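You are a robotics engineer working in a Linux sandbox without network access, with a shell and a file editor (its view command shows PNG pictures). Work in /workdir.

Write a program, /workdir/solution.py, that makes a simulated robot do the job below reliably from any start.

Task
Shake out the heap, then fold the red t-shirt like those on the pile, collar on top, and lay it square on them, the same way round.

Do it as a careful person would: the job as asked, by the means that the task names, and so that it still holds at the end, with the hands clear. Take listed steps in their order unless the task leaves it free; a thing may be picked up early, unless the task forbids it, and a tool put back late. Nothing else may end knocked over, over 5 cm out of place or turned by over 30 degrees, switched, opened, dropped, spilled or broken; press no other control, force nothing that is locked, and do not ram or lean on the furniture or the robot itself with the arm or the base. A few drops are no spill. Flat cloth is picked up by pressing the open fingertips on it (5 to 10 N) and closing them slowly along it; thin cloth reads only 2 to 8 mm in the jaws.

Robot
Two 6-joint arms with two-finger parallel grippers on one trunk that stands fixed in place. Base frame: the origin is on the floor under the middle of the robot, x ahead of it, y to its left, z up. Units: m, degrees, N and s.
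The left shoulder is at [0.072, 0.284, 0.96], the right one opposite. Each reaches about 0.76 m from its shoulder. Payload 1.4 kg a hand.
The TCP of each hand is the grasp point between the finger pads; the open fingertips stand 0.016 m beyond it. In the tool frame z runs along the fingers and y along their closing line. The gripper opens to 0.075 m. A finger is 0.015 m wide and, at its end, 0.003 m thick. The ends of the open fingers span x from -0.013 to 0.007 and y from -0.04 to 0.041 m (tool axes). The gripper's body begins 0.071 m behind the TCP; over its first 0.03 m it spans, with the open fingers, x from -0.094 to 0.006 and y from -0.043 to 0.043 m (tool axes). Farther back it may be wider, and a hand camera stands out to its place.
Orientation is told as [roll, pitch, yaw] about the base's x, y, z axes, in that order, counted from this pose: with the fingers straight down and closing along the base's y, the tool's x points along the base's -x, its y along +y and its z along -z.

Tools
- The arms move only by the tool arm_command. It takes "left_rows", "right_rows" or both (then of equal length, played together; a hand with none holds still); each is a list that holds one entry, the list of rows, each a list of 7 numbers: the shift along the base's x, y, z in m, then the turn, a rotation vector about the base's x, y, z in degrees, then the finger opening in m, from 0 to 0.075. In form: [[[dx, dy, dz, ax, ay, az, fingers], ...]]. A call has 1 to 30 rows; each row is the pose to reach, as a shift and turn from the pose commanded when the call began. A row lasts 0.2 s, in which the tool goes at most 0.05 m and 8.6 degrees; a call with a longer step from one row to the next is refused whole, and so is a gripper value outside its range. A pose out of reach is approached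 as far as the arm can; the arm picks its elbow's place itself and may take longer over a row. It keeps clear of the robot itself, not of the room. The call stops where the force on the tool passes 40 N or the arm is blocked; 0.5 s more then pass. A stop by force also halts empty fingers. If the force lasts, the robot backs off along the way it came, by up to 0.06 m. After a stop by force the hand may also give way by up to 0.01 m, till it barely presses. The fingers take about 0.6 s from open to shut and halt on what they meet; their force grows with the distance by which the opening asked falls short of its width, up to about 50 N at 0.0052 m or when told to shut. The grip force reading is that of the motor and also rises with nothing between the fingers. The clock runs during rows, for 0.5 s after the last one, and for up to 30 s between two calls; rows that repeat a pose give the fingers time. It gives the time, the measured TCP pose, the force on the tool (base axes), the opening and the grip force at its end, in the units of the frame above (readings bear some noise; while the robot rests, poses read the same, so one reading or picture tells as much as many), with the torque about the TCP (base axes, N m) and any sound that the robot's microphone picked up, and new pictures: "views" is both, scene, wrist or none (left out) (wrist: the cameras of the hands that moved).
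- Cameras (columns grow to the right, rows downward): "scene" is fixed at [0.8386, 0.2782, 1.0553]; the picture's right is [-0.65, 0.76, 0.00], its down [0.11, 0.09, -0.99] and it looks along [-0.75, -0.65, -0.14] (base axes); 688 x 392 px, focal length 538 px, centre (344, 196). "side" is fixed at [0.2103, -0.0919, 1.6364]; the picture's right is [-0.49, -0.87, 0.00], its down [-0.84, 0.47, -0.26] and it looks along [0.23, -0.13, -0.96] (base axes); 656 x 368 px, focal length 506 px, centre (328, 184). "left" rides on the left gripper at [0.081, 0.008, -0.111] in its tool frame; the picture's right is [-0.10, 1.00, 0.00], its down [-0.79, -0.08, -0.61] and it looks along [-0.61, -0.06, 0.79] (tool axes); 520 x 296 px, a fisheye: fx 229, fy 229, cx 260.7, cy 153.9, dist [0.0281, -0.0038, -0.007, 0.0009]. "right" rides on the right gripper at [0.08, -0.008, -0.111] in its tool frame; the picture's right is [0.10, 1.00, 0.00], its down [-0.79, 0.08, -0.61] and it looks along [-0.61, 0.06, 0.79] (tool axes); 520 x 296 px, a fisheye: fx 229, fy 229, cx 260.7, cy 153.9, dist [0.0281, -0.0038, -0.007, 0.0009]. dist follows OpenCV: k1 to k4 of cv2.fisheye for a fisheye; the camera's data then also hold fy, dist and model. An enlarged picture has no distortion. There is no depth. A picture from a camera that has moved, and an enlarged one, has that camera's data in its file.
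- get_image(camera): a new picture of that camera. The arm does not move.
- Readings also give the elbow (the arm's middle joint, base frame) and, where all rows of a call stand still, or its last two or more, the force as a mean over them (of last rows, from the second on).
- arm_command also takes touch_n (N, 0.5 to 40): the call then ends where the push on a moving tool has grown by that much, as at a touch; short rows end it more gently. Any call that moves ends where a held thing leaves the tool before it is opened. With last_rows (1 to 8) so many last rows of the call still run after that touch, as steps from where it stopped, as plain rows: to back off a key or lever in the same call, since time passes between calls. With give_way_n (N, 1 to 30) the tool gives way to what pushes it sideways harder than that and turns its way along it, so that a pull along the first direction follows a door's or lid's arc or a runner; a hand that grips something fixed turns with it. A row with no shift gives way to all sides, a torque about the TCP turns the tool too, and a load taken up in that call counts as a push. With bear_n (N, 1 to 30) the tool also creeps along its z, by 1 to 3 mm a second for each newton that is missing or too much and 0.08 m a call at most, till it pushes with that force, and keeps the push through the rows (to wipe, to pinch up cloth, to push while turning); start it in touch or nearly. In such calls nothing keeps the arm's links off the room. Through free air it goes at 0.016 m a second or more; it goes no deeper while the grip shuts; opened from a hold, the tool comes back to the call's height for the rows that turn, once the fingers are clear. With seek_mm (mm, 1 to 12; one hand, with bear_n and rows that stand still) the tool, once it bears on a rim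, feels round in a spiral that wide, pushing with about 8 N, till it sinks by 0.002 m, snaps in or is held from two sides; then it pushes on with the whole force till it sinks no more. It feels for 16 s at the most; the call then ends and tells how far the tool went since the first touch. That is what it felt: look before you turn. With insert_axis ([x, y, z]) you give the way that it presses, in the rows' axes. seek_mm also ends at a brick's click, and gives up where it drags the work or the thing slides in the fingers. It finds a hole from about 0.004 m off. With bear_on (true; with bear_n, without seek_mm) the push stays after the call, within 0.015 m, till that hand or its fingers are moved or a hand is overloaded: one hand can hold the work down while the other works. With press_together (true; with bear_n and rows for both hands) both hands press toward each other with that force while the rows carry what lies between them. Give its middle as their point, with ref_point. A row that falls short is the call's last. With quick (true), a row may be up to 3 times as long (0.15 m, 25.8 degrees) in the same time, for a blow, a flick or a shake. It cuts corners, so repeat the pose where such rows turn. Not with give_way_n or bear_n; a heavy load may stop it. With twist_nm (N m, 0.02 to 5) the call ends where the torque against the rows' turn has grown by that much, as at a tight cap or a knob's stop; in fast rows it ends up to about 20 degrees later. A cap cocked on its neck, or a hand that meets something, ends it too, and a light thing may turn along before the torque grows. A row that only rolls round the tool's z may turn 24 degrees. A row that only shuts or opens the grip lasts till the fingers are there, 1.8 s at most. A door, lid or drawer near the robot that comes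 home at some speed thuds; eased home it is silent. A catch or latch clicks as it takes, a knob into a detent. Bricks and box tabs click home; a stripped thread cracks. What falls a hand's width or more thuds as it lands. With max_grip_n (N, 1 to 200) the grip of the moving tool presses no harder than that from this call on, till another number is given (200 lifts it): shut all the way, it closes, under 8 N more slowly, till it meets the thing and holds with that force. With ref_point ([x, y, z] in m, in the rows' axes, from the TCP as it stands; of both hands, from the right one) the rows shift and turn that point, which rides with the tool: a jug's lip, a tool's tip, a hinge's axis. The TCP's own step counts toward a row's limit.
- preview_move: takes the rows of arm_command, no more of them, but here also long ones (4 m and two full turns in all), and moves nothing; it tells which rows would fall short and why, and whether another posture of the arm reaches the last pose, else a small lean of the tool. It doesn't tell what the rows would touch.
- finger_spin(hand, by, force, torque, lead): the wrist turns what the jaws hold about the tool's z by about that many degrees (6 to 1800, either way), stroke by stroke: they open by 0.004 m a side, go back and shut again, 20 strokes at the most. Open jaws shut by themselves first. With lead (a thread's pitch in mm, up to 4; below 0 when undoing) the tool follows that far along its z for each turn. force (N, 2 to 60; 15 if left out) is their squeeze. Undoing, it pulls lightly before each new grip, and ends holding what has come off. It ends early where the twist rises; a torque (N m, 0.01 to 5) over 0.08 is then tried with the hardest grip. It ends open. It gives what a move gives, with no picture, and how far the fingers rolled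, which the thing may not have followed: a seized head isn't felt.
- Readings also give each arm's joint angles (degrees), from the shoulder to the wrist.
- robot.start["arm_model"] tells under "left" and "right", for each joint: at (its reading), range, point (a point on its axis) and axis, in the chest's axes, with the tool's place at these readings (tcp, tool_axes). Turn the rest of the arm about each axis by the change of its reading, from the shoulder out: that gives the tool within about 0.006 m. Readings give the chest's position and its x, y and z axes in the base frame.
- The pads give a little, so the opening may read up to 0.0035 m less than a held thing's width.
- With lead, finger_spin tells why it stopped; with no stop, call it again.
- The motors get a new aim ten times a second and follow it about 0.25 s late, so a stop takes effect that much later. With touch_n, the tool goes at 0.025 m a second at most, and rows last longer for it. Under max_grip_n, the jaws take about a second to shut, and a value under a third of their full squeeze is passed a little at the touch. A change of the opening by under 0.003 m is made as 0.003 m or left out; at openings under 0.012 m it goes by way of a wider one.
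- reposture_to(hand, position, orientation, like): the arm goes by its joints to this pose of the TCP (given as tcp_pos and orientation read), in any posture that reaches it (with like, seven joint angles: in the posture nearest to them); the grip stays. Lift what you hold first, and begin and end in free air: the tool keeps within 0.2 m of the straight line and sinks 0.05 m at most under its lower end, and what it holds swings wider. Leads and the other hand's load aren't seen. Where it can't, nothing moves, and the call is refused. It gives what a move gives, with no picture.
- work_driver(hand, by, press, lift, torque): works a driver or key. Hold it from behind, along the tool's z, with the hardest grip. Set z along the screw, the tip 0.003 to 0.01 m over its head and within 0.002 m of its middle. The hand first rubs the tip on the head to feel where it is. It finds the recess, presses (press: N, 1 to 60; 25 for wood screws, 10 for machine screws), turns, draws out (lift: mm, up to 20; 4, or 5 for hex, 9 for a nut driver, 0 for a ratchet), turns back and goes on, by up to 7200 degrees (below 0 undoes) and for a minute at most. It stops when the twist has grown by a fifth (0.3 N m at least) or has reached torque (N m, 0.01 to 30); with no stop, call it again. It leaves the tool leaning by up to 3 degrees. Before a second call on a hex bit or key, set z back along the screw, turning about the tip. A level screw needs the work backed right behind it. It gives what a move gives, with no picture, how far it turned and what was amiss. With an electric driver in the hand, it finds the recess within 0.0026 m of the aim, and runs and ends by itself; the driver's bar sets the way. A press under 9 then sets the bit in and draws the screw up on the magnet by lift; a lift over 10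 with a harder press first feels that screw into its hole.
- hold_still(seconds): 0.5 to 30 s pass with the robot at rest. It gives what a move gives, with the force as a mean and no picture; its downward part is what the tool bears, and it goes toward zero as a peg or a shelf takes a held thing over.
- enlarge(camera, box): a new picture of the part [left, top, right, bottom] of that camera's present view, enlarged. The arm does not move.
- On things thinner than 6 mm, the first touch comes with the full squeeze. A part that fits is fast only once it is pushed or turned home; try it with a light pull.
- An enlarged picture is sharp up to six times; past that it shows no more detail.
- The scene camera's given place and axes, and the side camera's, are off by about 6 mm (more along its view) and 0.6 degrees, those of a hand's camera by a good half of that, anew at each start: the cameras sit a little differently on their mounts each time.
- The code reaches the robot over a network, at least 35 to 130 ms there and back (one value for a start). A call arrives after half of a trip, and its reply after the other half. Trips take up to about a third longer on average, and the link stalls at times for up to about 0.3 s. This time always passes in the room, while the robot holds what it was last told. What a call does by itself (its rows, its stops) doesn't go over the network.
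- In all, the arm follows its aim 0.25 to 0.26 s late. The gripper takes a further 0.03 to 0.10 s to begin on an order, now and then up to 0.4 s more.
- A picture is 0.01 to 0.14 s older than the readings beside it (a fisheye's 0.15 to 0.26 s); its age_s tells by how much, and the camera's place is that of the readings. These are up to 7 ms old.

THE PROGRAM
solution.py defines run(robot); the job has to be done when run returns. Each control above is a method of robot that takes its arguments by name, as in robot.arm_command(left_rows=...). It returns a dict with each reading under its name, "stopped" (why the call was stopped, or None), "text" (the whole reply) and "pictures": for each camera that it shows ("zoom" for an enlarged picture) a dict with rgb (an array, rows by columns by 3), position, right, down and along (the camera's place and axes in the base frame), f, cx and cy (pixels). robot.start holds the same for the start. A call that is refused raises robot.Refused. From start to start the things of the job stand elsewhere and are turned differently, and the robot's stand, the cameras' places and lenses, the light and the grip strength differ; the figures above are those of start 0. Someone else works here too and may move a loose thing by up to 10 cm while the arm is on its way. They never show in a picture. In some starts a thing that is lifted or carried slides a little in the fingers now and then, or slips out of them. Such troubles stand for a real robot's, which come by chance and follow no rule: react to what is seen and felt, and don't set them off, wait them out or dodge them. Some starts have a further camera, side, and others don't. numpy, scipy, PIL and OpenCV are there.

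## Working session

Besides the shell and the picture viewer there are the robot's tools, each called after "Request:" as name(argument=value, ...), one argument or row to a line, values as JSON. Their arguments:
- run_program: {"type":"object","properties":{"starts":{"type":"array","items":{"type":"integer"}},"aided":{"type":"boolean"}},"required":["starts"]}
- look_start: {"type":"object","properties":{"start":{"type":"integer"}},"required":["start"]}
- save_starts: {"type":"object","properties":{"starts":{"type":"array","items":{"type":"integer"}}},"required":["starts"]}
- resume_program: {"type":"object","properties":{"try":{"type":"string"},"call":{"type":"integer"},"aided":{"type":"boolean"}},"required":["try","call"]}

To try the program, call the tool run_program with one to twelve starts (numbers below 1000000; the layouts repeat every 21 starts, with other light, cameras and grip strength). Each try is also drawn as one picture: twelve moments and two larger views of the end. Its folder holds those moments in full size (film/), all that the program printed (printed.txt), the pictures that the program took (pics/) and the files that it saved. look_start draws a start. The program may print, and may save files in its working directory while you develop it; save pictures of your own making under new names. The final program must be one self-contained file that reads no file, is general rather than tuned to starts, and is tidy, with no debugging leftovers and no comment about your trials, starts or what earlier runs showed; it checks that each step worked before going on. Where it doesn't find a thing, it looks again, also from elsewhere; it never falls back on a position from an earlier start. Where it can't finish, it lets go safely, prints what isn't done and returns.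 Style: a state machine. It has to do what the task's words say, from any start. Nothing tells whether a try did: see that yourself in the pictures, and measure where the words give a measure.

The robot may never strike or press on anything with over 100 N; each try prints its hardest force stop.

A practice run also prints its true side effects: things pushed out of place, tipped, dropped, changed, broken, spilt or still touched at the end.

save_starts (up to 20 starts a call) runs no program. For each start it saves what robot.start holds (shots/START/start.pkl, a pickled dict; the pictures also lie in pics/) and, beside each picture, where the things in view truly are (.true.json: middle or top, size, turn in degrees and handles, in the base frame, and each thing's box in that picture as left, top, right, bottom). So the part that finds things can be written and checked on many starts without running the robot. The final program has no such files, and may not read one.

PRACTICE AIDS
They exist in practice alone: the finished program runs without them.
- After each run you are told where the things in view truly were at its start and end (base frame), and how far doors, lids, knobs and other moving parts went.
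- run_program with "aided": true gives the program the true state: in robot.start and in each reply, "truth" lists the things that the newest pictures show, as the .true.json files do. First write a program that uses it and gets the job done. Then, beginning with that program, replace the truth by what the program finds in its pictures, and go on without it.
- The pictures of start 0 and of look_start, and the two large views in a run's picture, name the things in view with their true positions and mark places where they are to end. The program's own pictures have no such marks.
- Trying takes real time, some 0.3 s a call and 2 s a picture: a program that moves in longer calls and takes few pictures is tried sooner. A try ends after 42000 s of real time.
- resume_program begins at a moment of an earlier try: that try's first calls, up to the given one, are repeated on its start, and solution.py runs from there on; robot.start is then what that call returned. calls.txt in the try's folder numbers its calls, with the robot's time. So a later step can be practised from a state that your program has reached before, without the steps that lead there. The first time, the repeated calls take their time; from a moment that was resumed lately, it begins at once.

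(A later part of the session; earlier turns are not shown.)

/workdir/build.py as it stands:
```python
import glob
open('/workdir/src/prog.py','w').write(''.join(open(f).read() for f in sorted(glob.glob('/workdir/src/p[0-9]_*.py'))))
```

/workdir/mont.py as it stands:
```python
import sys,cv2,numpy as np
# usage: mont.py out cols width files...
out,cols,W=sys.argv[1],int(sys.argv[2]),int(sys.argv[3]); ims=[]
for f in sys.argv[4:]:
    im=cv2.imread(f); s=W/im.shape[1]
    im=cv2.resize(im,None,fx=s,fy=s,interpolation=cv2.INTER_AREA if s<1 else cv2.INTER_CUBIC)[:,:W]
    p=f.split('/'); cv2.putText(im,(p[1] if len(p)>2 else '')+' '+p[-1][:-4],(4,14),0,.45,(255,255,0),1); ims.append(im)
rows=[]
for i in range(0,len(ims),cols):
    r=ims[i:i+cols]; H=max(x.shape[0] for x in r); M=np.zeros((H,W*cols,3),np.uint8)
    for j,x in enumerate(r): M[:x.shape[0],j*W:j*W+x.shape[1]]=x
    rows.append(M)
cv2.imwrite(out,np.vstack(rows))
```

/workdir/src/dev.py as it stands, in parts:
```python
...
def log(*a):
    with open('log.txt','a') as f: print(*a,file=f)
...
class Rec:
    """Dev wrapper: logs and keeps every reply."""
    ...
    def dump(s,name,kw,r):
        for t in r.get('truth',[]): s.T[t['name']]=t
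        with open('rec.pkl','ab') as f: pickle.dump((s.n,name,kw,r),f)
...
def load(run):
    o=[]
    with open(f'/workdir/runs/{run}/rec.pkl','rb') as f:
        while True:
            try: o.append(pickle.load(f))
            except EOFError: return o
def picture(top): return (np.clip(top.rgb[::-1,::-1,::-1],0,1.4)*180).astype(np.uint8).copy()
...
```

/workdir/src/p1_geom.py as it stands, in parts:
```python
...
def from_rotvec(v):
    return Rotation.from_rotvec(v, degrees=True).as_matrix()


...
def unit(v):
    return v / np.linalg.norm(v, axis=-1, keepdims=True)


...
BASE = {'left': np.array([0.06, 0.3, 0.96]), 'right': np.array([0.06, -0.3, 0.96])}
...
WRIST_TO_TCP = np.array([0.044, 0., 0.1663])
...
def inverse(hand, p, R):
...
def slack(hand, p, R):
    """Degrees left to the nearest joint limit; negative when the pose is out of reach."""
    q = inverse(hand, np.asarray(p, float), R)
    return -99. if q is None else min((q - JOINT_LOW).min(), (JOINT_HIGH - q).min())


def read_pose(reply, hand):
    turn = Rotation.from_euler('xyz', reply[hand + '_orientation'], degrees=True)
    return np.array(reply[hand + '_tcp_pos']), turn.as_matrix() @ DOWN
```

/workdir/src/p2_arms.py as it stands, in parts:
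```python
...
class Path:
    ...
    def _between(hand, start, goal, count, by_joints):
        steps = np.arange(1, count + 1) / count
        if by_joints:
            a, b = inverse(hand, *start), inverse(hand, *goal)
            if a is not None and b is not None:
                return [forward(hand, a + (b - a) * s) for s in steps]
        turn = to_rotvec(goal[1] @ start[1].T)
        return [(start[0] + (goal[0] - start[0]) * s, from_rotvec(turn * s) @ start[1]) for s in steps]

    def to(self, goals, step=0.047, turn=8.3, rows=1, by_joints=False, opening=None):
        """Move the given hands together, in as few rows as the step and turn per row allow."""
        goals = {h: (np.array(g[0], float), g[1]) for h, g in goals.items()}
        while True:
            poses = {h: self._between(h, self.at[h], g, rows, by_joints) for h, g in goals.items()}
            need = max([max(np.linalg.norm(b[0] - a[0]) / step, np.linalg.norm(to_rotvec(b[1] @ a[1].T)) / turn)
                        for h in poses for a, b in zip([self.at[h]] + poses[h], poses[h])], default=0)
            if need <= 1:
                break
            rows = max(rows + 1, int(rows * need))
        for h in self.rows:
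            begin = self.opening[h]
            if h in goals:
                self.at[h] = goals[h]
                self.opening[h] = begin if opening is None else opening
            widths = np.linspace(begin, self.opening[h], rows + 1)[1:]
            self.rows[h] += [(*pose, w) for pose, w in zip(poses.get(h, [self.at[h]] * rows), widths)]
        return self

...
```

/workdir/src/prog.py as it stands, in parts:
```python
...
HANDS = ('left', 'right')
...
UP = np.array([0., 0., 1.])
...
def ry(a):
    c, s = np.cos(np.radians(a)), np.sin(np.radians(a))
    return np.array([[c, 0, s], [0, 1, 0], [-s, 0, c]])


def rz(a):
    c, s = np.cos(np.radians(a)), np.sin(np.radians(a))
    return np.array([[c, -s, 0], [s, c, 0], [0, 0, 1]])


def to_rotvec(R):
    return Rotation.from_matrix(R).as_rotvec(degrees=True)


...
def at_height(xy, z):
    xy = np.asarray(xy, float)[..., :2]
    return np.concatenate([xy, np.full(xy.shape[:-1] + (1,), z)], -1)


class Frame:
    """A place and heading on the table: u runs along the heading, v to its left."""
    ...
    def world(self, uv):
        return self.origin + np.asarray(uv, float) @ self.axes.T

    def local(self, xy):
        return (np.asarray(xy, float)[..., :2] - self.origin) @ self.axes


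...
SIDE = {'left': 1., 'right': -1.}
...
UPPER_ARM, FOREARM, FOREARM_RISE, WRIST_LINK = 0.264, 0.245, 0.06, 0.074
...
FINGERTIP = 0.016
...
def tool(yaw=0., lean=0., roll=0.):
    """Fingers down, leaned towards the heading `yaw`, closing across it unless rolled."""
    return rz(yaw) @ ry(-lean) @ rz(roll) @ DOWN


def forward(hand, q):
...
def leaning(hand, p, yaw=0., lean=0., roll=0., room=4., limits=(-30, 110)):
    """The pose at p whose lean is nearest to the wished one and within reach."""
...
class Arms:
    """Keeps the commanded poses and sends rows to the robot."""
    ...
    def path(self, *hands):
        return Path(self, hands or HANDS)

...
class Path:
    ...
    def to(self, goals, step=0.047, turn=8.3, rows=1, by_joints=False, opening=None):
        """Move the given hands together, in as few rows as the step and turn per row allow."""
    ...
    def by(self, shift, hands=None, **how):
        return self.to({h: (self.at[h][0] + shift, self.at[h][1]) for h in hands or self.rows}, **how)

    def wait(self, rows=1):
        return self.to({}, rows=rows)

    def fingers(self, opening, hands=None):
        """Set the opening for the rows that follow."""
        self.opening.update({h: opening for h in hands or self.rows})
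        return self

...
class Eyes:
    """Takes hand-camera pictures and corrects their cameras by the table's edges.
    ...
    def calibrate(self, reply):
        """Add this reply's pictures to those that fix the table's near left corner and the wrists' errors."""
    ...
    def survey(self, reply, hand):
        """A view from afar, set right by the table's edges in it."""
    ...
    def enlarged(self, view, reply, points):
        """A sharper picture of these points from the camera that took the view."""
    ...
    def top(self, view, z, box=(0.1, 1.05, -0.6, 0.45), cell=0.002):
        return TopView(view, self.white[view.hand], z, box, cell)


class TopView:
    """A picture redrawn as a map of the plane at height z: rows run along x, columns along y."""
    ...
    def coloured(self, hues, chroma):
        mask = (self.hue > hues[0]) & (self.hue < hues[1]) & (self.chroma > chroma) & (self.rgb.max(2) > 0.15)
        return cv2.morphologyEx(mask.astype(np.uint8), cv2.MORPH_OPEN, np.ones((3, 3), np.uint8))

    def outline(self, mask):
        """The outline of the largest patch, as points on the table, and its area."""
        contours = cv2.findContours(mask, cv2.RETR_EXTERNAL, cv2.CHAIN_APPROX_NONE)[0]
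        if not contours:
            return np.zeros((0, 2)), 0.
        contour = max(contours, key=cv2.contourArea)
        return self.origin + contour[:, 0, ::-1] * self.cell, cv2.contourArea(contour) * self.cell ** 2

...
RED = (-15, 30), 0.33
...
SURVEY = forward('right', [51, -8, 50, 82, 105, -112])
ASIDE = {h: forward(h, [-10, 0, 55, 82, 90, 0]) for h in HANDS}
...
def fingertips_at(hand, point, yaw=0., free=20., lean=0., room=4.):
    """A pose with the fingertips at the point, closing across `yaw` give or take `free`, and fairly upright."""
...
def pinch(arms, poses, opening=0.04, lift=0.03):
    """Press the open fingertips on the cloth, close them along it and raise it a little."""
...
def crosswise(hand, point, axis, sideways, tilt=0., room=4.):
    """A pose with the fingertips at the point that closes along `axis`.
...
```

```bash
cd /workdir && cat > src/e_common.py <<'E'
from dev import *
from prog import *
class Ctx:
    def __init__(s,robot):
        s.robot=Rec(robot); s.A=Arms(s.robot); s.E=E=Eyes(s.robot); s.n=0
        E.calibrate(load('008_start13')[0][3]); E.calibrate(load('011_start13')[1][3]); s.near=E.corner[0]
        s.pile=Frame(.571,-.627,21)
    def look(s,P=None,pile=False):
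        P=P or s.A.path(); E=s.E
        P.to({'left':ASIDE['left'],'right':forward('right',[-33,9,31,74,104,-103]) if pile else SURVEY},by_joints=True,opening=0.).wait(2); r=P.run(views='both')
        v=E.survey(r,'right'); b=(.35,.8,-.85,-.4) if pile else (.15,.8,-.35,.25); h=.8 if pile else .746
        z=E.enlarged(v,r,at_height([(b[i],b[j]) for i in(0,1) for j in(2,3)],.76)); top=E.top(v,h,(.1,1.05,-1.,.45)); o,a=top.outline(top.coloured(*RED))
        cv2.imwrite(f'top{s.n}.png',picture(E.top(z,h,b,.001))); s.n+=1; log('area',a); return o
def body(o,F,half):
    q=o[F.local(o)[:,0]<.22]
    def err(x):
        l=Frame(*x[:3]).local(q); return np.maximum(-l[:,0],abs(l[:,1])-x[3])
    x=least_squares(err,[*F.origin,F.angle,half],loss='cauchy',f_scale=.004,x_scale=[1,1,300,1]).x; log('body',x); return Frame(*x[:3]),x[3]
def reach(h,p,yaw,free):
    p=np.array(p)
    for k in range(30):
        try: fingertips_at(h,p+[.012,-.016*SIDE[h],0],yaw,free,room=2); return fingertips_at(h,p,yaw,free,room=7)
        except Trouble: p=p+[-.003,.004*SIDE[h],0]
def fold(A,F,h,u,v,W=.088):
    s=SIDE[h]; miss=pinch(A,{h:fingertips_at(h,at_height(F.world([u,s*v]),.742),F.angle,15)},opening=.035,lift=.012); log('miss',miss)
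    r=v-W; P=A.path(h)
    for a in(50,90,130,165): P.to({h:reach(h,at_height(F.world([u,s*(W+r*np.cos(np.radians(a)))]),.752+.65*r*np.sin(np.radians(a))),F.angle,25)},step=.035)
    P.to({h:reach(h,at_height(F.world([u,s*(W-r+.003)]),.756),F.angle,25)})
    P.by(.001*UP,opening=.025).by(.001*UP,rows=2).by([-.004,-s*.016,.006]).by([-.02,0,.05],step=.03).by([-.03,s*.15,.02]).run()
def half_fold(A,F,half,end=.39,home=.225):
    def two(F,u,z,t=0): return {h:crosswise(h,at_height(F.world([u,SIDE[h]*(half-.012)]),z),F.angle,32*SIDE[h],t) for h in HANDS}
    P=A.path().fingers(.035); P.to({h:(p+[0,SIDE[h]*.05,.02],R) for h,(p,R) in two(F,.012,.80).items()},by_joints=True).run()
    log('miss',pinch(A,two(F,.012,.742),opening=.035,lift=.015)); P=A.path()
    G=Frame(*F.world([min(home-F.origin[0],0),0]),F.angle); P.to(two(G,.012,.765),step=.03)
    for f,z,t in((.08,.83,0),(.25,.89,-10),(.5,.915,-20),(.78,.87,-30),(.93,.81,-30),(1,.78,-30)): P.to(two(G,.012+f*(end-.012),z,t),step=.04)
    P.by(.001*UP,opening=.03).by(.001*UP,rows=2).to(two(G,end+.025,.795,-30)).by(.06*UP)
    P.to({h:(P.at[h][0]+[-.08,SIDE[h]*.08,.03],P.at[h][1]) for h in HANDS}); P.run(); return G
def pack_frame(o,G):
    l=G.local(o); mid=l[abs(l[:,1]-np.median(l[:,1]))<.05]; u0=np.percentile(mid[:,0],5); band=l[(l[:,0]>u0+.03)&(l[:,0]<u0+.09)]; v0=(band[:,1].max()+band[:,1].min())/2
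    log('pack',u0,v0,'len',l[:,0].max()-u0,'wid',np.ptp(band[:,1]),np.ptp(l[:,1])); return Frame(*G.world([u0,v0]),G.angle)
def pick(A,K,psi=38,phi=35,op=.065,deep=.012):
    R=rz(K.angle)@ry(-phi)@tool(90,psi); n=rz(K.angle)@ry(-phi)@np.array([1.,0,0])
    def at(u,z,o): return {'right':(at_height(K.world([u,0]),z)+n*(o/2+.002)-FINGERTIP*R[:,2],R)}
    P=A.path().fingers(op,['right']); P.to({**at(-.02,.81,op),'left':forward('left',[20,-10,100,82,90,0])},by_joints=True).to(at(-.02,.735,op),step=.025).to(at(deep,.735,op),step=.015).run(views='both')
    P=A.path('right'); P.to(at(deep,.736,.016),opening=.016,rows=4).to(at(deep,.738,.006),opening=0.).by(.003*UP,rows=3).run(views='both')
def hang(A,K,psi=38):
    P=A.path(); h='right'
    for u,z in((.02,.82),(.08,.92),(.1,1.0)): P.to({h:crosswise(h,at_height(K.world([u,0]),z),K.angle,-psi,0)},step=.035)
    P.to({h:leaning(h,[.45,-.2,1.05],70,psi),'left':leaning('left',[.36,.12,1.0],-45,40)},step=.035).wait(2).run(views='both')
def flip(A,psi=38):
    P=A.path(); h='right'
    P.to({h:leaning(h,[.47,-.3,1.06],0,psi+6),'left':leaning('left',[.36,.05,1.0],-50,50)}).to({h:leaning(h,[.45,-.42,1.07],-75,psi)}).wait(2).run(views='both')
def lay(A,pile,psi=38,L=.225):
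    h='right'; P=A.path(h)
    def at(s,z,t=30):
        while True:
            try: return {h:crosswise(h,at_height(pile.world([s-.115,0]),z),pile.angle,psi,t)}
            except Trouble: s-=.005
    P.to(at(.215,.782+L+.05,60),step=.035).wait(2).to(at(.215,.782+L-.005,60),step=.02).run(views='both')
    for a in(20,40,60,78,90):
        c,s=np.cos(np.radians(a)),np.sin(np.radians(a)); P.to(at(.215-.2*s**1.35,.803+(L-.026)*abs(c)**1.35,60-a/4),step=.025)
        if a==60: P.run(views='both')
    P.wait(1).run(views='both'); R=P.at[h][1]
    P.by(.001*UP,opening=.03).by(.001*UP,rows=2).by(-.04*R[:,2]-.015*rz(pile.angle)[:,0],step=.02).by(.08*UP).run()
E
cat > solution.py <<'E'
import sys; sys.path.insert(0,'/workdir/src')
from e_common import *
def run(robot):
    C=Ctx(robot); A=C.A; F=Frame(.285,-.051,-.9)
    P=A.path().fingers(.035); P.to({h:leaning(h,[.33,-.05+SIDE[h]*.24,.86],0,0) for h in HANDS},by_joints=True).run()
    for h in HANDS: fold(A,F,h,.02,.150)
    fold(A,F,'left',.30,.206); fold(A,F,'right',.295,.198)
    o=C.look(); F,half=body(o,F,.09)
    G=half_fold(A,F,max(half,.088)); o=C.look(); K=pack_frame(o,G)
    pick(A,K); hang(A,K); flip(A); lay(A,C.pile); C.look(pile=True)
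E
cat > /tmp/patch.py <<'E'
k=[0]
def outl(s,m):
    k[0]+=1
    P=[(0,-.09),(.45,-.09),(.45,.09),(0,.09)] if k[0]==1 else [(.16,-.09),(.39,-.09),(.39,.09),(.16,.09)]
    P=np.array(P)+[.28,-.05]; return np.vstack([np.linspace(a,b,50) for a,b in zip(P,np.roll(P,-1,0))]),.1
TopView.outline=outl
E
python3 fake.py 011_start13:11;  cut -c1-150 /tmp/fake_start13/log.txt | grep -v truth | tail -22
```

```text
011_start13:11 t 92 3 [(7, 'left', 15, array([ 0.57 , -0.098,  0.776]), None), (13, 'left', 22, array([0.635, 0.036, 0.868]), None), (13, 'right', 22, array([ 0.637, -0.136,  0.868]), None)]
miss []
#9 t145.7 0s | r [ 0.52  -0.171  0.849] F[ 1  0 -4] w25.0 g40 
#10 t150.5 0s | l [0.373 0.355 1.208] F[ 0 -1 -2] w3.0 g40 | r [ 0.311 -0.121  1.332] F[ 1  0 -4] w3.0 g40 
area 0.1
body [ 0.28 -0.05  0.    0.09]
#12 t153.7 0s | l [0.292 0.086 0.834] F[ 0 -1 -2] w35.0 g40 | r [ 0.292 -0.186  0.834] F[ 1  0 -4] w35.0 g40 
#13 t157.3 0s | l [0.292 0.036 0.771] F[ 0 -1 -2] w3.0 g40 | r [ 0.292 -0.136  0.771] F[ 1  0 -4] w3.0 g40 
miss []
#14 t163.1 0s | l [0.555 0.116 0.898] F[ 0 -1 -2] w30.0 g40 | r [ 0.557 -0.216  0.898] F[ 1  0 -4] w30.0 g40 
#15 t166.7 0s | l [0.373 0.355 1.208] F[ 0 -1 -2] w3.0 g40 | r [ 0.311 -0.121  1.332] F[ 1  0 -4] w3.0 g40 
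area 0.1
pack 0.2149999999997899 -1.7297788201808828e-11 len 0.23000000000068913 wid 0.18000000000029975 0.18000000000122401
#17 t171.3 0s | l [0.256 0.229 1.036] F[ 0 -1 -2] w3.0 g40 | r [ 0.473 -0.06   0.765] F[ 1  0 -4] w65.0 g40 
#18 t173.5 0s | r [ 0.449 -0.06   0.754] F[ 1  0 -4] w3.0 g40 
#19 t177.9 0s | l [0.36 0.12 1.  ] F[ 0 -1 -2] w3.0 g40 | r [ 0.45 -0.2   1.05] F[ 1  0 -4] w3.0 g40 
#20 t182.7 0s | l [0.36 0.05 1.  ] F[ 0 -1 -2] w3.0 g40 | r [ 0.45 -0.42  1.07] F[ 1  0 -4] w3.0 g40 
#21 t185.9 0s | r [ 0.651 -0.586  1.008] F[ 1  0 -4] w3.0 g40 
#22 t188.5 0s | r [ 0.499 -0.644  0.89 ] F[ 1  0 -4] w3.0 g40 
#23 t190.1 0s | r [ 0.467 -0.656  0.813] F[ 1  0 -4] w3.0 g40 
#24 t192.3 0s | r [ 0.426 -0.646  0.92 ] F[ 1  0 -4] w30.0 g40 
#25 t197.3 0s | l [0.373 0.355 1.208] F[ 0 -1 -2] w3.0 g40 | r [ 0.336 -0.577  1.365] F[ 1  0 -4] w3.0 g40 
area 0.1
```

```bash
cd /workdir && python3 - <<'E'
s=open('src/p1_geom.py').read()
s=s.replace('''def read_pose(''','''def within_reach(hand, p, R):
    """The pose itself or, if it lies just beyond the arm's reach, the nearest one towards the shoulder."""
    inward = unit(BASE[hand] - p + R @ WRIST_TO_TCP)
    for distance in np.arange(0, 0.06, 0.002):
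        if inverse(hand, p + (distance - 0.003) * inward, R) is not None and slack(hand, p + distance * inward, R) > 0.5:
            return p + distance * inward, R
    return p, R


def read_pose(''')
open('src/p1_geom.py','w').write(s)
s=open('src/p2_arms.py').read()
s=s.replace("goals = {h: (np.array(g[0], float), g[1]) for h, g in goals.items()}","goals = {h: within_reach(h, np.array(g[0], float), g[1]) for h, g in goals.items()}")
s=s.replace("return [(start[0] + (goal[0] - start[0]) * s, from_rotvec(turn * s) @ start[1]) for s in steps]","return [within_reach(hand, start[0] + (goal[0] - start[0]) * s, from_rotvec(turn * s) @ start[1]) for s in steps]")
s=s.replace("            if need <= 1:\n","            if need <= 1 or rows > 90:\n")
open('src/p2_arms.py','w').write(s)
E
python3 build.py; time python3 fake.py 011_start13:11
```

```text
011_start13:11 t 92 0 []
real	0m2.116s
user	0m2.379s
sys	0m0.207s
```

```bash
cd /workdir && python3 - <<'E'
s=open('src/e_common.py').read()
s=s.replace("""    def two(F,u,z,t=0): return {h:crosswise(h,at_height(F.world([u,SIDE[h]*(half-.012)]),z),F.angle,32*SIDE[h],t) for h in HANDS}
""","""    def two(F,u,z,t=0): return {h:crosswise(h,at_height(F.world([u,SIDE[h]*(half-inset)]),z),F.angle,psi*SIDE[h],t) for h in HANDS}
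    inset,psi=.012,32
""")
s=s.replace("""    log('miss',pinch(A,two(F,.012,.742)""","""    for inset,psi in((.025,20),(.025,32),(.012,20),(.012,26),(.012,32),(.012,40),(.006,42)):
        P=A.path().to(two(F,.012,.76)).to(two(F,.15,.9,-20),step=.1,turn=30).to(two(F,.33,.8,-30),step=.1,turn=30)
        t=A.robot.preview_move(**{h+'_rows':[[[*map(float,p-A.aim[h][0]),*map(float,to_rotvec(R@A.aim[h][1].T)),.03] for p,R,_ in P.rows[h]]] for h in HANDS})['text']; log(inset,psi,t[:400])
        if inset<.02 and psi>=26 and 'other arm' not in t: break
    log('miss',pinch(A,two(F,.012,.742)""")
open('src/e_common.py','w').write(s)
E
python3 fake.py 011_start13:11
```

```text
011_start13:11 t 92 0 []
```

Request:
resume_program(
  try="011_start13",
  call=33,
  aided=true,
)

```text
start 13: the program crashed; ended at 149 s after 9 calls; force stops 0; side effects: none; picture: runs/012_start13/film.png
truly, at the start (base frame, m): red t-shirt middle [0.356, -0.263, 0.774], its own corners (two of the hem, then the upper outer ends) [[0.29, -0.264, 0.742], [0.337, -0.267, 0.742], [0.385, -0.357, 0.741], [0.307, -0.19, 0.741]], the middle of its top edge [0.429, -0.263, 0.747], 19% lying open; cardboard flat middle [0.487, 0.104, 0.767], turned -97.0 degrees
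truly, at the end (base frame, m): red t-shirt middle [0.489, -0.072, 0.747], its own corners (two of the hem, then the upper outer ends) [[0.3, -0.036, 0.751], [0.28, -0.073, 0.756], [0.555, -0.261, 0.743], [0.562, -0.099, 0.754]], the middle of its top edge [0.688, -0.052, 0.742], 61% lying open; cardboard flat middle [0.791, 0.283, 0.767], turned -76.0 degrees
Traceback (most recent call last):
  File "solution.py", line 7, in run
    fold(A,F,'left',.30,.206); fold(A,F,'right',.295,.198)
                               ~~~~^^^^^^^^^^^^^^^^^^^^^^^
  File "/workdir/src/e_common.py", line 29, in fold
    P.by(.001*UP,opening=.025).by(.001*UP,rows=2).by([-.004,-s*.016,.006]).by([-.02,0,.05],step=.03).by([-.03,s*.15,.02]).run()
    ~~~~~~~~~~~~~~~~~~~~~~~~~~~~~~~~~~~~~~~~~~~~~~~~~~~~~~~~~~~~~~~~~~~~~~~~~~~~~~~~~~~~~~~~~~~~~~~~~~~~~~~~~~~~~~~~~~~~~~~~~^^
  File "/workdir/src/prog.py", line 245, in run
    reply = self.arms.play(rows, **options)
  File "/workdir/src/prog.py", line 190, in play
    raise Trouble(cut)
prog.Trouble: right hand out of reach, approached as far as the arm can: row 16 (row 16: the arm would meet the other arm; short by 0.024 m and 0.0 degrees)
```

```bash
cd /workdir; cut -c1-200 runs/012_start13/log.txt; ls runs/012_start13/film | head -20; tail -3 runs/012_start13/calls.txt
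```

```text
#1 t111.7 13s | l [0.329 0.191 0.867] F[ 2 -1  0] w35.2 g0 | r [ 0.331 -0.291  0.866] F[1 0 1] w35.2 g0 
#2 t115.7 50s | l [0.3   0.099 0.768] F[ 1 -1 -3] w2.4 g12 
miss []
#3 t119.9 48s | l [0.248 0.108 0.851] F[ 3 -4  0] w24.8 g0 
#4 t123.9 44s | r [ 0.3   -0.202  0.771] F[ 1  0 -2] w2.0 g51 
miss []
#5 t128.1 48s | r [ 0.251 -0.212  0.853] F[4 3 0] w24.8 g0 
#6 t133.8 59s | l [0.577 0.149 0.763] F[-3  2 -1] w2.4 g51 
miss []
#7 t139.0 68s | l [0.512 0.057 0.843] F[ 5 -4 -1] w24.4 g0 
#8 t144.4 52s | r [ 0.571 -0.252  0.769] F[-4  0 -1] w0.0 g39 
miss ['right']
#9 t148.5 24s | r [ 0.569 -0.025  0.787] F[-9 -6  0] w24.8 g0  right hand out of reach, approached as far as the arm can: row 16 (row 16: the arm would meet the other arm; short by 0.024 m and 0.0 deg
00_58s.png
01_67s.png
02_79s.png
03_86s.png
04_91s.png
05_104s.png
06_112s.png
07_120s.png
08_128s.png
09_139s.png
10_148s.png
11_149s.png
40 139.0 s arm_command
41 144.4 s arm_command
42 148.5 s arm_command
```

View /workdir/runs/012_start13/film.png

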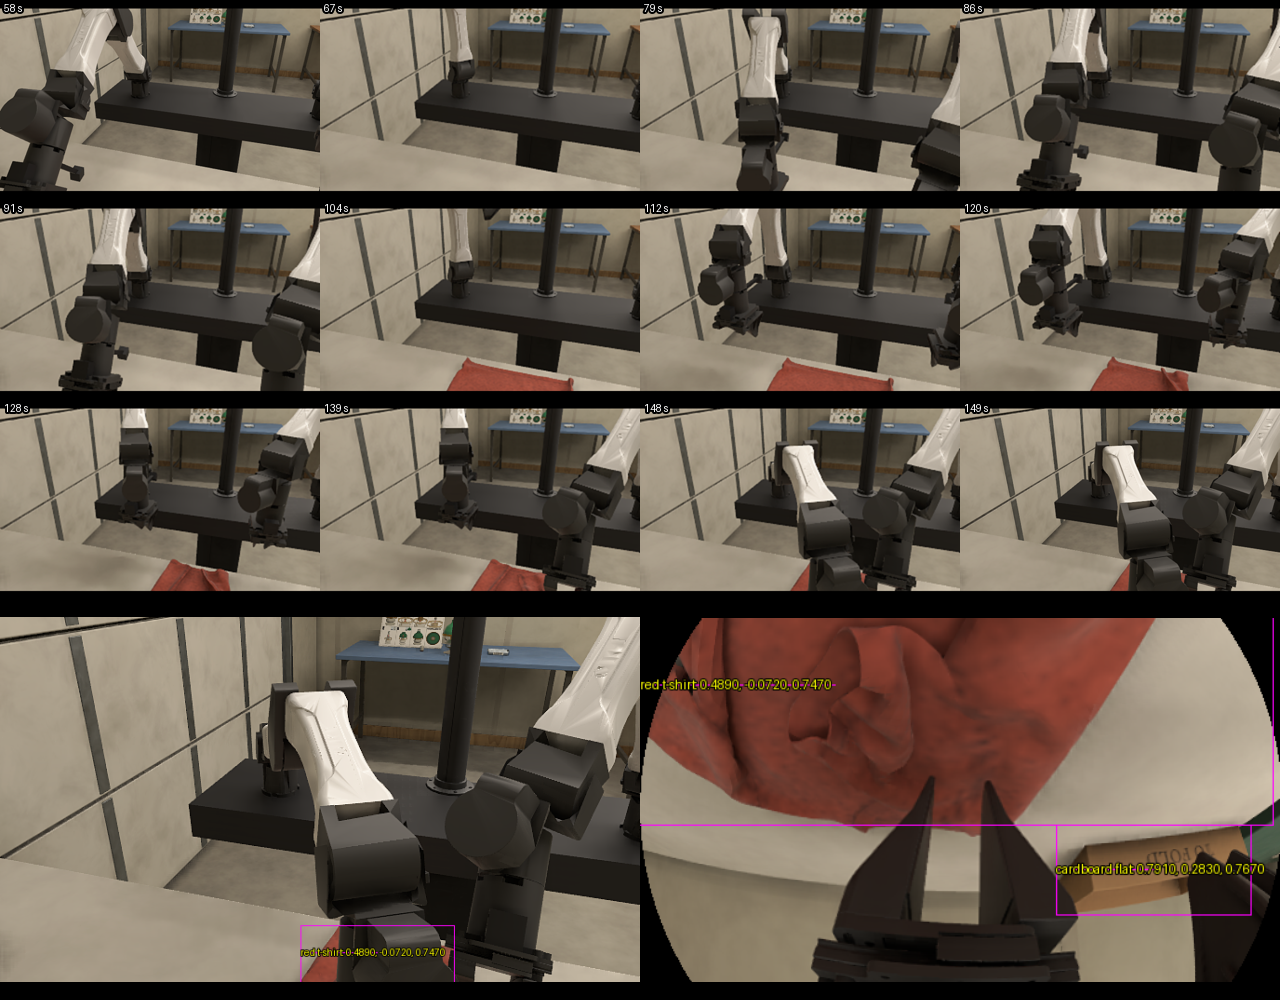

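```bash
cd /workdir
cat >> src/e_common.py <<'E'
def preview(A,P):
    rows={h:r[len(r)-1::-max(1,-(-len(r)//30))][::-1] for h,r in P.rows.items()}
    return A.robot.preview_move(**{h+'_rows':[[[*map(float,p-A.aim[h][0]),*map(float,to_rotvec(R@A.aim[h][1].T)),.03] for p,R,_ in rows[h]]] for h in rows})['text']
def sleeve_point(o,F,h):
    l=F.local(o)*[1,SIDE[h]]; m=np.zeros((300,200),np.uint8); cv2.fillPoly(m,[(l[:,::-1]*500).round().astype(np.int32)],1)
    q=np.argwhere(m)/500; q=q[q[:,0]>.22]; q=q[q[:,1]>q[:,1].max()-.026]; return q.mean(0)
def fold_side(A,F,h,sleeve,hem,W=.088):
    s=SIDE[h]; o=HANDS[1-HANDS.index(h)]
    def at(a,dz=0,more=0):
        c,n=np.cos(np.radians(a)),np.sin(np.radians(a)); f=lambda p:at_height(F.world([p[0],s*(W+(p[1]-W)*c-more)]),.742+dz+.7*(p[1]-W)*n)
        return {h:reach(h,f(sleeve),F.angle,15 if a==0 else 25),o:fingertips_at(o,f(hem),F.angle+s*(40 if a<60 else 25),15,10)}
    P=A.path().fingers(.035); P.to({h:at(0,.08)[h],o:leaning(o,at_height(F.world([.02,-s*.15]),.88),0,0)},by_joints=True).to(at(0,.06),by_joints=True)
    log(preview(A,P)[:300]); P.run()
    log('miss',pinch(A,at(0),opening=.035,lift=.012)); P=A.path()
    for a in(50,90,130,165): P.to(at(a,.01),step=.035)
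    P.to(at(180,.012,-.003)); P.by(.001*UP,opening=.025).by(.001*UP,rows=2).to(at(180,.02,.013)).by([-.01,0,.05],step=.03)
    P.to({o:leaning(o,at_height(F.world([.03,-s*.22]),.9),0,0),h:leaning(h,at_height(F.world([.22,s*.1]),.9),0,20)},by_joints=True)
    P.to({h:leaning(h,at_height(F.world([.1,s*.24]),.9),0,0)},by_joints=True); P.run()
E
cat > solution.py <<'E'
import sys; sys.path.insert(0,'/workdir/src')
from e_common import *
def run(robot):
    C=Ctx(robot); A=C.A; F=Frame(.285,-.051,-.9)
    fold_side(A,F,'left',(.315,.208),(.018,.148)); o=C.look(); p=sleeve_point(o,F,'right'); log('sleeve',p)
    l=F.local(o); q=l[l[:,0]<.1]; hem=np.array([np.percentile(q[q[:,1]<-.1,0],10)+.016,-np.percentile(q[:,1],5)-.011]); log('hem',hem)
    fold_side(A,F,'right',p,hem)
    o=C.look(); F,half=body(o,F,.09)
    G=half_fold(A,F,max(half,.088)); o=C.look(); K=pack_frame(o,G)
    pick(A,K); hang(A,K); flip(A); lay(A,C.pile); C.look(pile=True)
E
cat > /tmp/patch.py <<'E'
k=[0]
def outl(s,m):
    k[0]+=1
    P=[(0,-.16),(.28,-.16),(.27,-.2),(.34,-.23),(.45,-.06),(.45,.06),(0,.09)] if k[0]==1 else [(0,-.09),(.45,-.09),(.45,.09),(0,.09)] if k[0]==2 else [(.16,-.09),(.39,-.09),(.39,.09),(.16,.09)]
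    P=np.array(P)+[.28,-.05]; return np.vstack([np.linspace(a,b,50) for a,b in zip(P,np.roll(P,-1,0))]),.1
TopView.outline=outl
E
python3 fake.py 011_start13:11;  cut -c1-150 /tmp/fake_start13/log.txt | grep -v truth | head -18
```

```text
011_start13:11 t 89 0 []

#2 t112.1 0s | l [0.597 0.152 0.817] F[ 0 -1 -2] w35.0 g40 | r [0.303 0.095 0.818] F[ 1  0 -4] w35.0 g40 
#3 t115.3 0s | l [0.598 0.152 0.769] F[ 0 -1 -2] w3.0 g40 | r [0.303 0.095 0.77 ] F[ 1  0 -4] w3.0 g40 
miss []
#4 t121.7 0s | l [0.389 0.187 0.9  ] F[ 0 -1 -2] w25.0 g40 | r [ 0.312 -0.271  0.9  ] F[ 1  0 -4] w25.0 g40 
#5 t126.9 0s | l [0.373 0.355 1.208] F[ 0 -1 -2] w3.0 g40 | r [ 0.311 -0.121  1.332] F[ 1  0 -4] w3.0 g40 
area 0.1
sleeve [0.323 0.208]
hem [0.013 0.148]

#8 t132.9 0s | l [ 0.291 -0.195  0.817] F[ 0 -1 -2] w35.0 g40 | r [ 0.6   -0.264  0.817] F[ 1  0 -4] w35.0 g40 
#9 t136.1 0s | l [ 0.292 -0.196  0.769] F[ 0 -1 -2] w3.0 g40 | r [ 0.601 -0.264  0.77 ] F[ 1  0 -4] w3.0 g40 
miss []
#10 t142.5 0s | l [0.318 0.169 0.9  ] F[ 0 -1 -2] w25.0 g40 | r [ 0.381 -0.293  0.9  ] F[ 1  0 -4] w25.0 g40 
#11 t147.7 0s | l [0.373 0.355 1.208] F[ 0 -1 -2] w3.0 g40 | r [ 0.311 -0.121  1.332] F[ 1  0 -4] w3.0 g40 
area 0.1
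body [ 0.28 -0.05  0.    0.09]
#13 t150.9 0s | l [0.292 0.086 0.834] F[ 0 -1 -2] w35.0 g40 | r [ 0.292 -0.186  0.834] F[ 1  0 -4] w35.0 g40 
```

Request:
resume_program(
  try="011_start13",
  call=33,
  aided=true,
)

```text
start 13: the program crashed; ended at 121 s after 4 calls; force stops 0; side effects: kids tee is still touched; picture: runs/013_start13/film.png
truly, at the start (base frame, m): red t-shirt middle [0.356, -0.263, 0.774], its own corners (two of the hem, then the upper outer ends) [[0.29, -0.264, 0.742], [0.337, -0.267, 0.742], [0.385, -0.357, 0.741], [0.307, -0.19, 0.741]], the middle of its top edge [0.429, -0.263, 0.747], 19% lying open; cardboard flat middle [0.487, 0.104, 0.767], turned -97.0 degrees
truly, at the end (base frame, m): red t-shirt middle [0.498, -0.079, 0.749], its own corners (two of the hem, then the upper outer ends) [[0.285, -0.028, 0.768], [0.274, -0.187, 0.751], [0.567, -0.25, 0.741], [0.61, -0.07, 0.799]], the middle of its top edge [0.695, -0.046, 0.742], 67% lying open; cardboard flat middle [0.791, 0.283, 0.767], turned -76.0 degrees
Traceback (most recent call last):
  File "solution.py", line 5, in run
    fold_side(A,F,'left',(.315,.208),(.018,.148)); o=C.look(); p=sleeve_point(o,F,'right'); log('sleeve',p)
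    ~~~~~~~~~^^^^^^^^^^^^^^^^^^^^^^^^^^^^^^^^^^^^
  File "/workdir/src/e_common.py", line 87, in fold_side
    P.to({h:leaning(h,at_height(F.world([.1,s*.24]),.9),0,0)},by_joints=True); P.run()
                                                                               ~~~~~^^
  File "/workdir/src/prog.py", line 245, in run
    reply = self.arms.play(rows, **options)
  File "/workdir/src/prog.py", line 190, in play
    raise Trouble(cut)
prog.Trouble: left hand out of reach, approached as far as the arm can: row 11 (row 11: the arm would meet the other arm; short by 0.02 m and 1.0 degrees)
```

```bash
cd /workdir; R=$(ls -d runs/*_start13 | tail -1); echo $R; cut -c1-260 $R/log.txt; python3 mont.py view/a.jpg 4 450 $R/top?.png
```

```text
runs/013_start13
every row is in reach
#2 t113.6 14s | l [0.594 0.153 0.823] F[-10   3  -2] w35.2 g0 | r [0.301 0.093 0.825] F[2 3 0] w35.2 g0 
#3 t117.7 49s | l [0.59  0.152 0.761] F[-2  0 -1] w2.4 g51 | r [0.301 0.089 0.764] F[-1 -2 -2] w3.2 g5 
miss []
#4 t121.0 47s | l [ 0.587 -0.071  0.806] F[ 2 -2  0] w2.4 g51 | r [ 0.297 -0.023  0.778] F[ 3  2 -1] w3.2 g5  left hand out of reach, approached as far as the arm can: row 11 (row 11: the arm would meet the other arm; short by 0.02 m and 1.0 degrees)[ WARN:0@0.012] global loadsave.cpp:275 findDecoder imread_('runs/013_start13/top?.png'): can't open/read file: check file path/integrity
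Traceback (most recent call last):
  File "/workdir/mont.py", line 5, in <module>
    im=cv2.imread(f); s=W/im.shape[1]
                          ^^^^^^^^
AttributeError: 'NoneType' object has no attribute 'shape'
```

View /workdir/view/a.jpg

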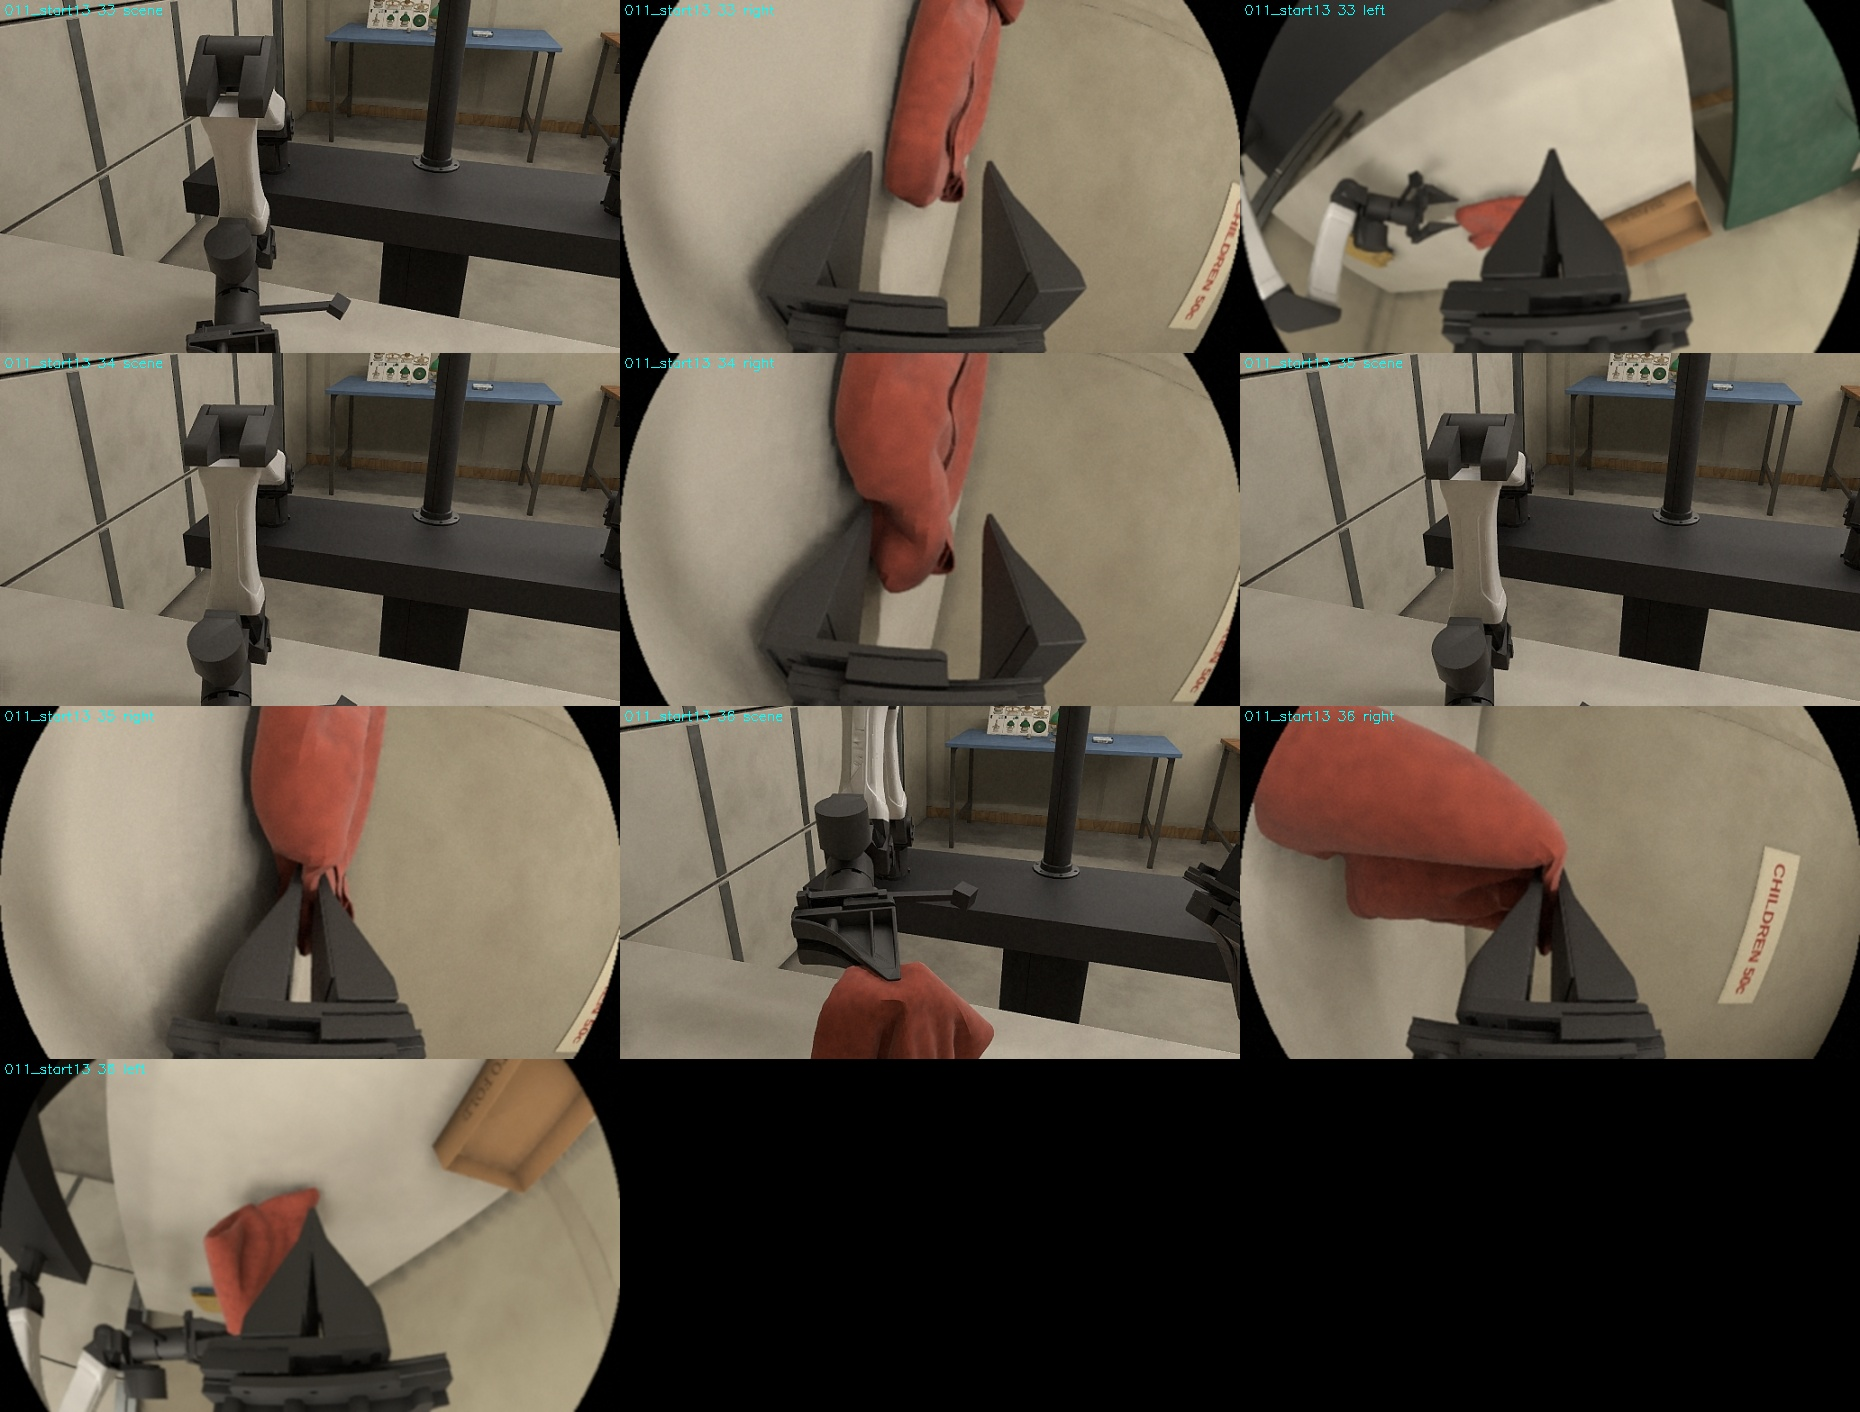

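```bash
cd /workdir && cp solution.py exp/e3.py && cat > solution.py <<'E'
import sys; sys.path.insert(0,'/workdir/src')
from dev import *
from prog import *
def run(robot):
    A=Arms(robot); rng=np.random.default_rng(0); out=[]; t0=time.time()
    while len(out)<1100 and time.time()-t0<420:
        c=np.array([rng.uniform(.27,.55),rng.uniform(-.2,.1),rng.choice([.77,.77,.85,1.])]); d=rng.uniform(.04,.16); a=rng.normal(90,55); e=rz(a)[:,0]*d
        G={}
        for h in HANDS:
            p=c+SIDE[h]*e; yaw=-SIDE[h]*rng.uniform(-20,100); R=rz(0)@ry(-rng.choice([0,0,20,40]))@tool(yaw,rng.uniform(0,44))
            o=p+[0,SIDE[h]*.14,.03]
            if slack(h,p,R)>3 and slack(h,o,R)>1: G[h]=(p,R,o)
        if len(G)<2: continue
        kw={h+'_rows':[[[*map(float,q-A.aim[h][0]),*map(float,to_rotvec(G[h][1]@A.aim[h][1].T)),.035] for q in(G[h][2],G[h][0])]] for h in HANDS}
        try: t=robot.preview_move(**kw)['text']
        except robot.Refused as e: t='refused '+str(e)
        out.append((G,t))
    pickle.dump(out,open('samples.pkl','wb')); print(len(out))
E
```

```text
(no output)
```

Request:
resume_program(
  try="011_start13",
  call=33,
)

```text
start 13: the program ran to its end; ended at 201 s after 904 calls; force stops 0; side effects: none; picture: runs/014_start13/film.png
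truly, at the start (base frame, m): red t-shirt middle [0.356, -0.263, 0.774], its own corners (two of the hem, then the upper outer ends) [[0.29, -0.264, 0.742], [0.337, -0.267, 0.742], [0.385, -0.357, 0.741], [0.307, -0.19, 0.741]], the middle of its top edge [0.429, -0.263, 0.747], 19% lying open; cardboard flat middle [0.487, 0.104, 0.767], turned -97.0 degrees
truly, at the end (base frame, m): red t-shirt middle [0.508, -0.052, 0.745], its own corners (two of the hem, then the upper outer ends) [[0.288, 0.102, 0.758], [0.285, -0.201, 0.75], [0.572, -0.251, 0.741], [0.615, 0.161, 0.744]], the middle of its top edge [0.706, -0.057, 0.742], 94% lying open
904
```

```bash
cd /workdir; R=$(ls -d runs/*_start13 | tail -1); python3 - $R <<'E'
import pickle,sys,re,collections
S=pickle.load(open(sys.argv[1]+'/samples.pkl','rb'))
c=collections.Counter(re.sub(r'\d+\.\d+','#',t)[:330] for _,t in S)
for k,v in c.most_common(8): print(v,k)
E
```

```text
671 every row is in reach
81 left hand would fall short: row 2 (row 2: the arm would meet the other arm; short by # m and # degrees; another posture of the arm reaches the last pose)
right hand would fall short: row 2 (row 2: the arm would meet the other arm; short by # m and # degrees; another posture of the arm reaches the last pose)
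18 left hand would fall short: row 1, 2 (row 1: the arm would meet the robot's body; short by # m and # degrees; no clear posture reaches the last pose from here; it does with the tool turned by [-#, #, -#] degrees about the base axes)
16 right hand would fall short: row 2 (row 2: the arm would meet the robot's body; short by # m and # degrees; no clear posture reaches the last pose from here; it does with the tool turned by [-#, #, -#] degrees about the base axes)
14 right hand would fall short: row 1, 2 (row 1: the arm would meet the robot's body; short by # m and # degrees; no clear posture reaches the last pose from here)
14 left hand would fall short: row 2 (row 2: the arm would meet the other arm; short by # m and # degrees; another posture of the arm reaches the last pose)
12 left hand would fall short: row 1, 2 (row 1: the arm would meet the robot's body; short by # m and # degrees; no clear posture reaches the last pose from here)
10 left hand would fall short: row 2 (row 2: the arm would meet the robot's body; short by # m and # degrees; no clear posture reaches the last pose from here; it does with the tool turned by [-#, #, -#] degrees about the base axes)
```

```bash
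cd /workdir && cat > coll.py <<'E'
import sys,re; sys.path.insert(0,'/workdir/src')
from dev import *
from prog import *
def skeleton(h,p,R):
    q=inverse(h,p,R); s=-SIDE[h]; M=rz(s*q[0]); a=BASE[h]+M@[.02,0,0]; M=M@ry(q[1]); b=a+M@[0,0,UPPER_ARM]; M=M@ry(q[2]-90); b2=b+M@[.05,0,FOREARM_RISE]; c=b+M@[FOREARM,0,FOREARM_RISE]
    d=p-R@WRIST_TO_TCP; T=lambda *v:p+R@np.array(v,float)
    return [(a,b),(b2,c),(c,d),(d,T(-.044,0,-.08)),(T(-.044,-.02,-.07),T(-.044,.02,-.07)),(T(0,0,-.11),T(.081,0,-.111)),(T(-.03,0,-.06),T(0,0,.01))]
def dist(A,B):
    t=np.linspace(0,1,9)[:,None]; a=np.array([p+t*(q-p) for p,q in A]); b=np.array([p+t*(q-p) for p,q in B])
    return np.linalg.norm(a[:,None,:,None]-b[None,:,None,:],axis=-1).min((2,3))
if __name__=='__main__':
    S=pickle.load(open('runs/014_start13/samples.pkl','rb')); X=[];Y=[]
    for G,t in S:
        if 'body' in t:
            for h in HANDS:
                for l in t.split('\n'):
                    if l.startswith(h) and 'body' in l and len(sys.argv)>1: print(h,G[h][0],inverse(h,*G[h][:2]).round(),l[22:34])
            continue
        if 'row 1' in t: continue
        X.append(dist(*[skeleton(h,*G[h][:2]) for h in HANDS])); Y.append('other arm' in t)
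    X=np.array(X);Y=np.array(Y); print(len(Y),Y.sum())
    gap=lambda r:(X-r[:,None]-r[None,:]).min((1,2))
    f=lambda r:np.logaddexp(0,np.where(Y,1,-1)*gap(r)/.004).sum()+(((r-.055)/.02)**2).sum()
    r=minimize(f,np.full(7,.055),method='Powell').x; g=gap(r); print(r,((g<0)!=Y).sum(),'max gap of hits',np.sort(g[Y])[-6:],'min gap of free',np.sort(g[~Y])[:6])
E
python3 coll.py; python3 coll.py v | head -24
```

```text
774 102
[0.072 0.017 0.061 0.005 0.007 0.013 0.014] 32 max gap of hits [0.005 0.01  0.016 0.017 0.019 0.035] min gap of free [-0.065 -0.061 -0.022 -0.019 -0.014 -0.013]
right [ 0.17  -0.004  0.77 ] [ 72.  25. 126.  24. 109.  73.] short: row 1
left [0.196 0.105 0.77 ] [ 66.  10. 152.   2. 115.  43.] hort: row 1,
left [0.219 0.118 0.77 ] [ 52.   7. 155.  -4. 101.  26.] hort: row 1,
right [ 0.237 -0.141  0.85 ] [ 52. -23. 160.   7. 111.  26.] short: row 1
right [ 0.27  -0.213  0.77 ] [ 22.   8. 151.   4.  90.  -1.] short: row 2
left [ 0.23  -0.117  0.77 ] [ 70.  46.  88.  35. 108.  59.] hort: row 2 
right [0.221 0.102 0.77 ] [ 81.  41. 136. -53. 117. -30.] short: row 1
left [0.285 0.096 0.85 ] [ 62.  -1. 155. -16. 132.  17.] hort: row 2 
left [ 0.307 -0.122  0.77 ] [ 66.  47.  90.  20. 120.  51.] hort: row 1,
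left [ 0.19  -0.068  0.77 ] [ 74.  30. 121.   4. 104.  27.] hort: row 1,
right [ 0.242 -0.191  0.85 ] [ 52. -23. 160.  14. 121.  13.] short: row 2
left [ 0.253 -0.099  0.85 ] [ 79.  37.  96.  41. 145.  97.] hort: row 2 
left [ 0.228 -0.169  0.77 ] [ 80.  71.  45.  73. 133. 103.] hort: row 1,
right [ 0.188 -0.14   0.85 ] [ 54. -10. 144.  39. 107.  67.] short: row 1
left [0.299 0.013 0.77 ] [ 72.  38. 135. -23. 156.  64.] hort: row 1,
right [ 0.294 -0.298  0.77 ] [  1.   3. 162. -15.  90.  -5.] short: row 2
right [ 0.296 -0.186  0.77 ] [ 37.  11. 166. -36. 115.  30.] short: row 1
left [ 0.276 -0.014  0.77 ] [ 67.  30. 129.  -7. 127.  41.] hort: row 1,
left [ 0.179 -0.132  0.77 ] [75. 56. 69. 50. 89. -9.] hort: row 1,
left [0.327 0.04  0.77 ] [ 62.  33. 137. -23. 143.  54.] hort: row 2 
right [ 0.301 -0.061  0.77 ] [ 57.  23. 143. -13. 129.  67.] short: row 1
right [ 0.245 -0.184  0.77 ] [ 32.   3. 159.  -5.  91.   2.] short: row 2
right [ 0.19  -0.079  0.77 ] [ 78.  21. 139.  23. 133.  95.] short: row 1
right [ 0.197 -0.145  0.77 ] [ 48.   6. 153.   7.  95.  19.] short: row 1Exception ignored on flushing sys.stdout:
BrokenPipeError: [Errno 32] Broken pipe
```

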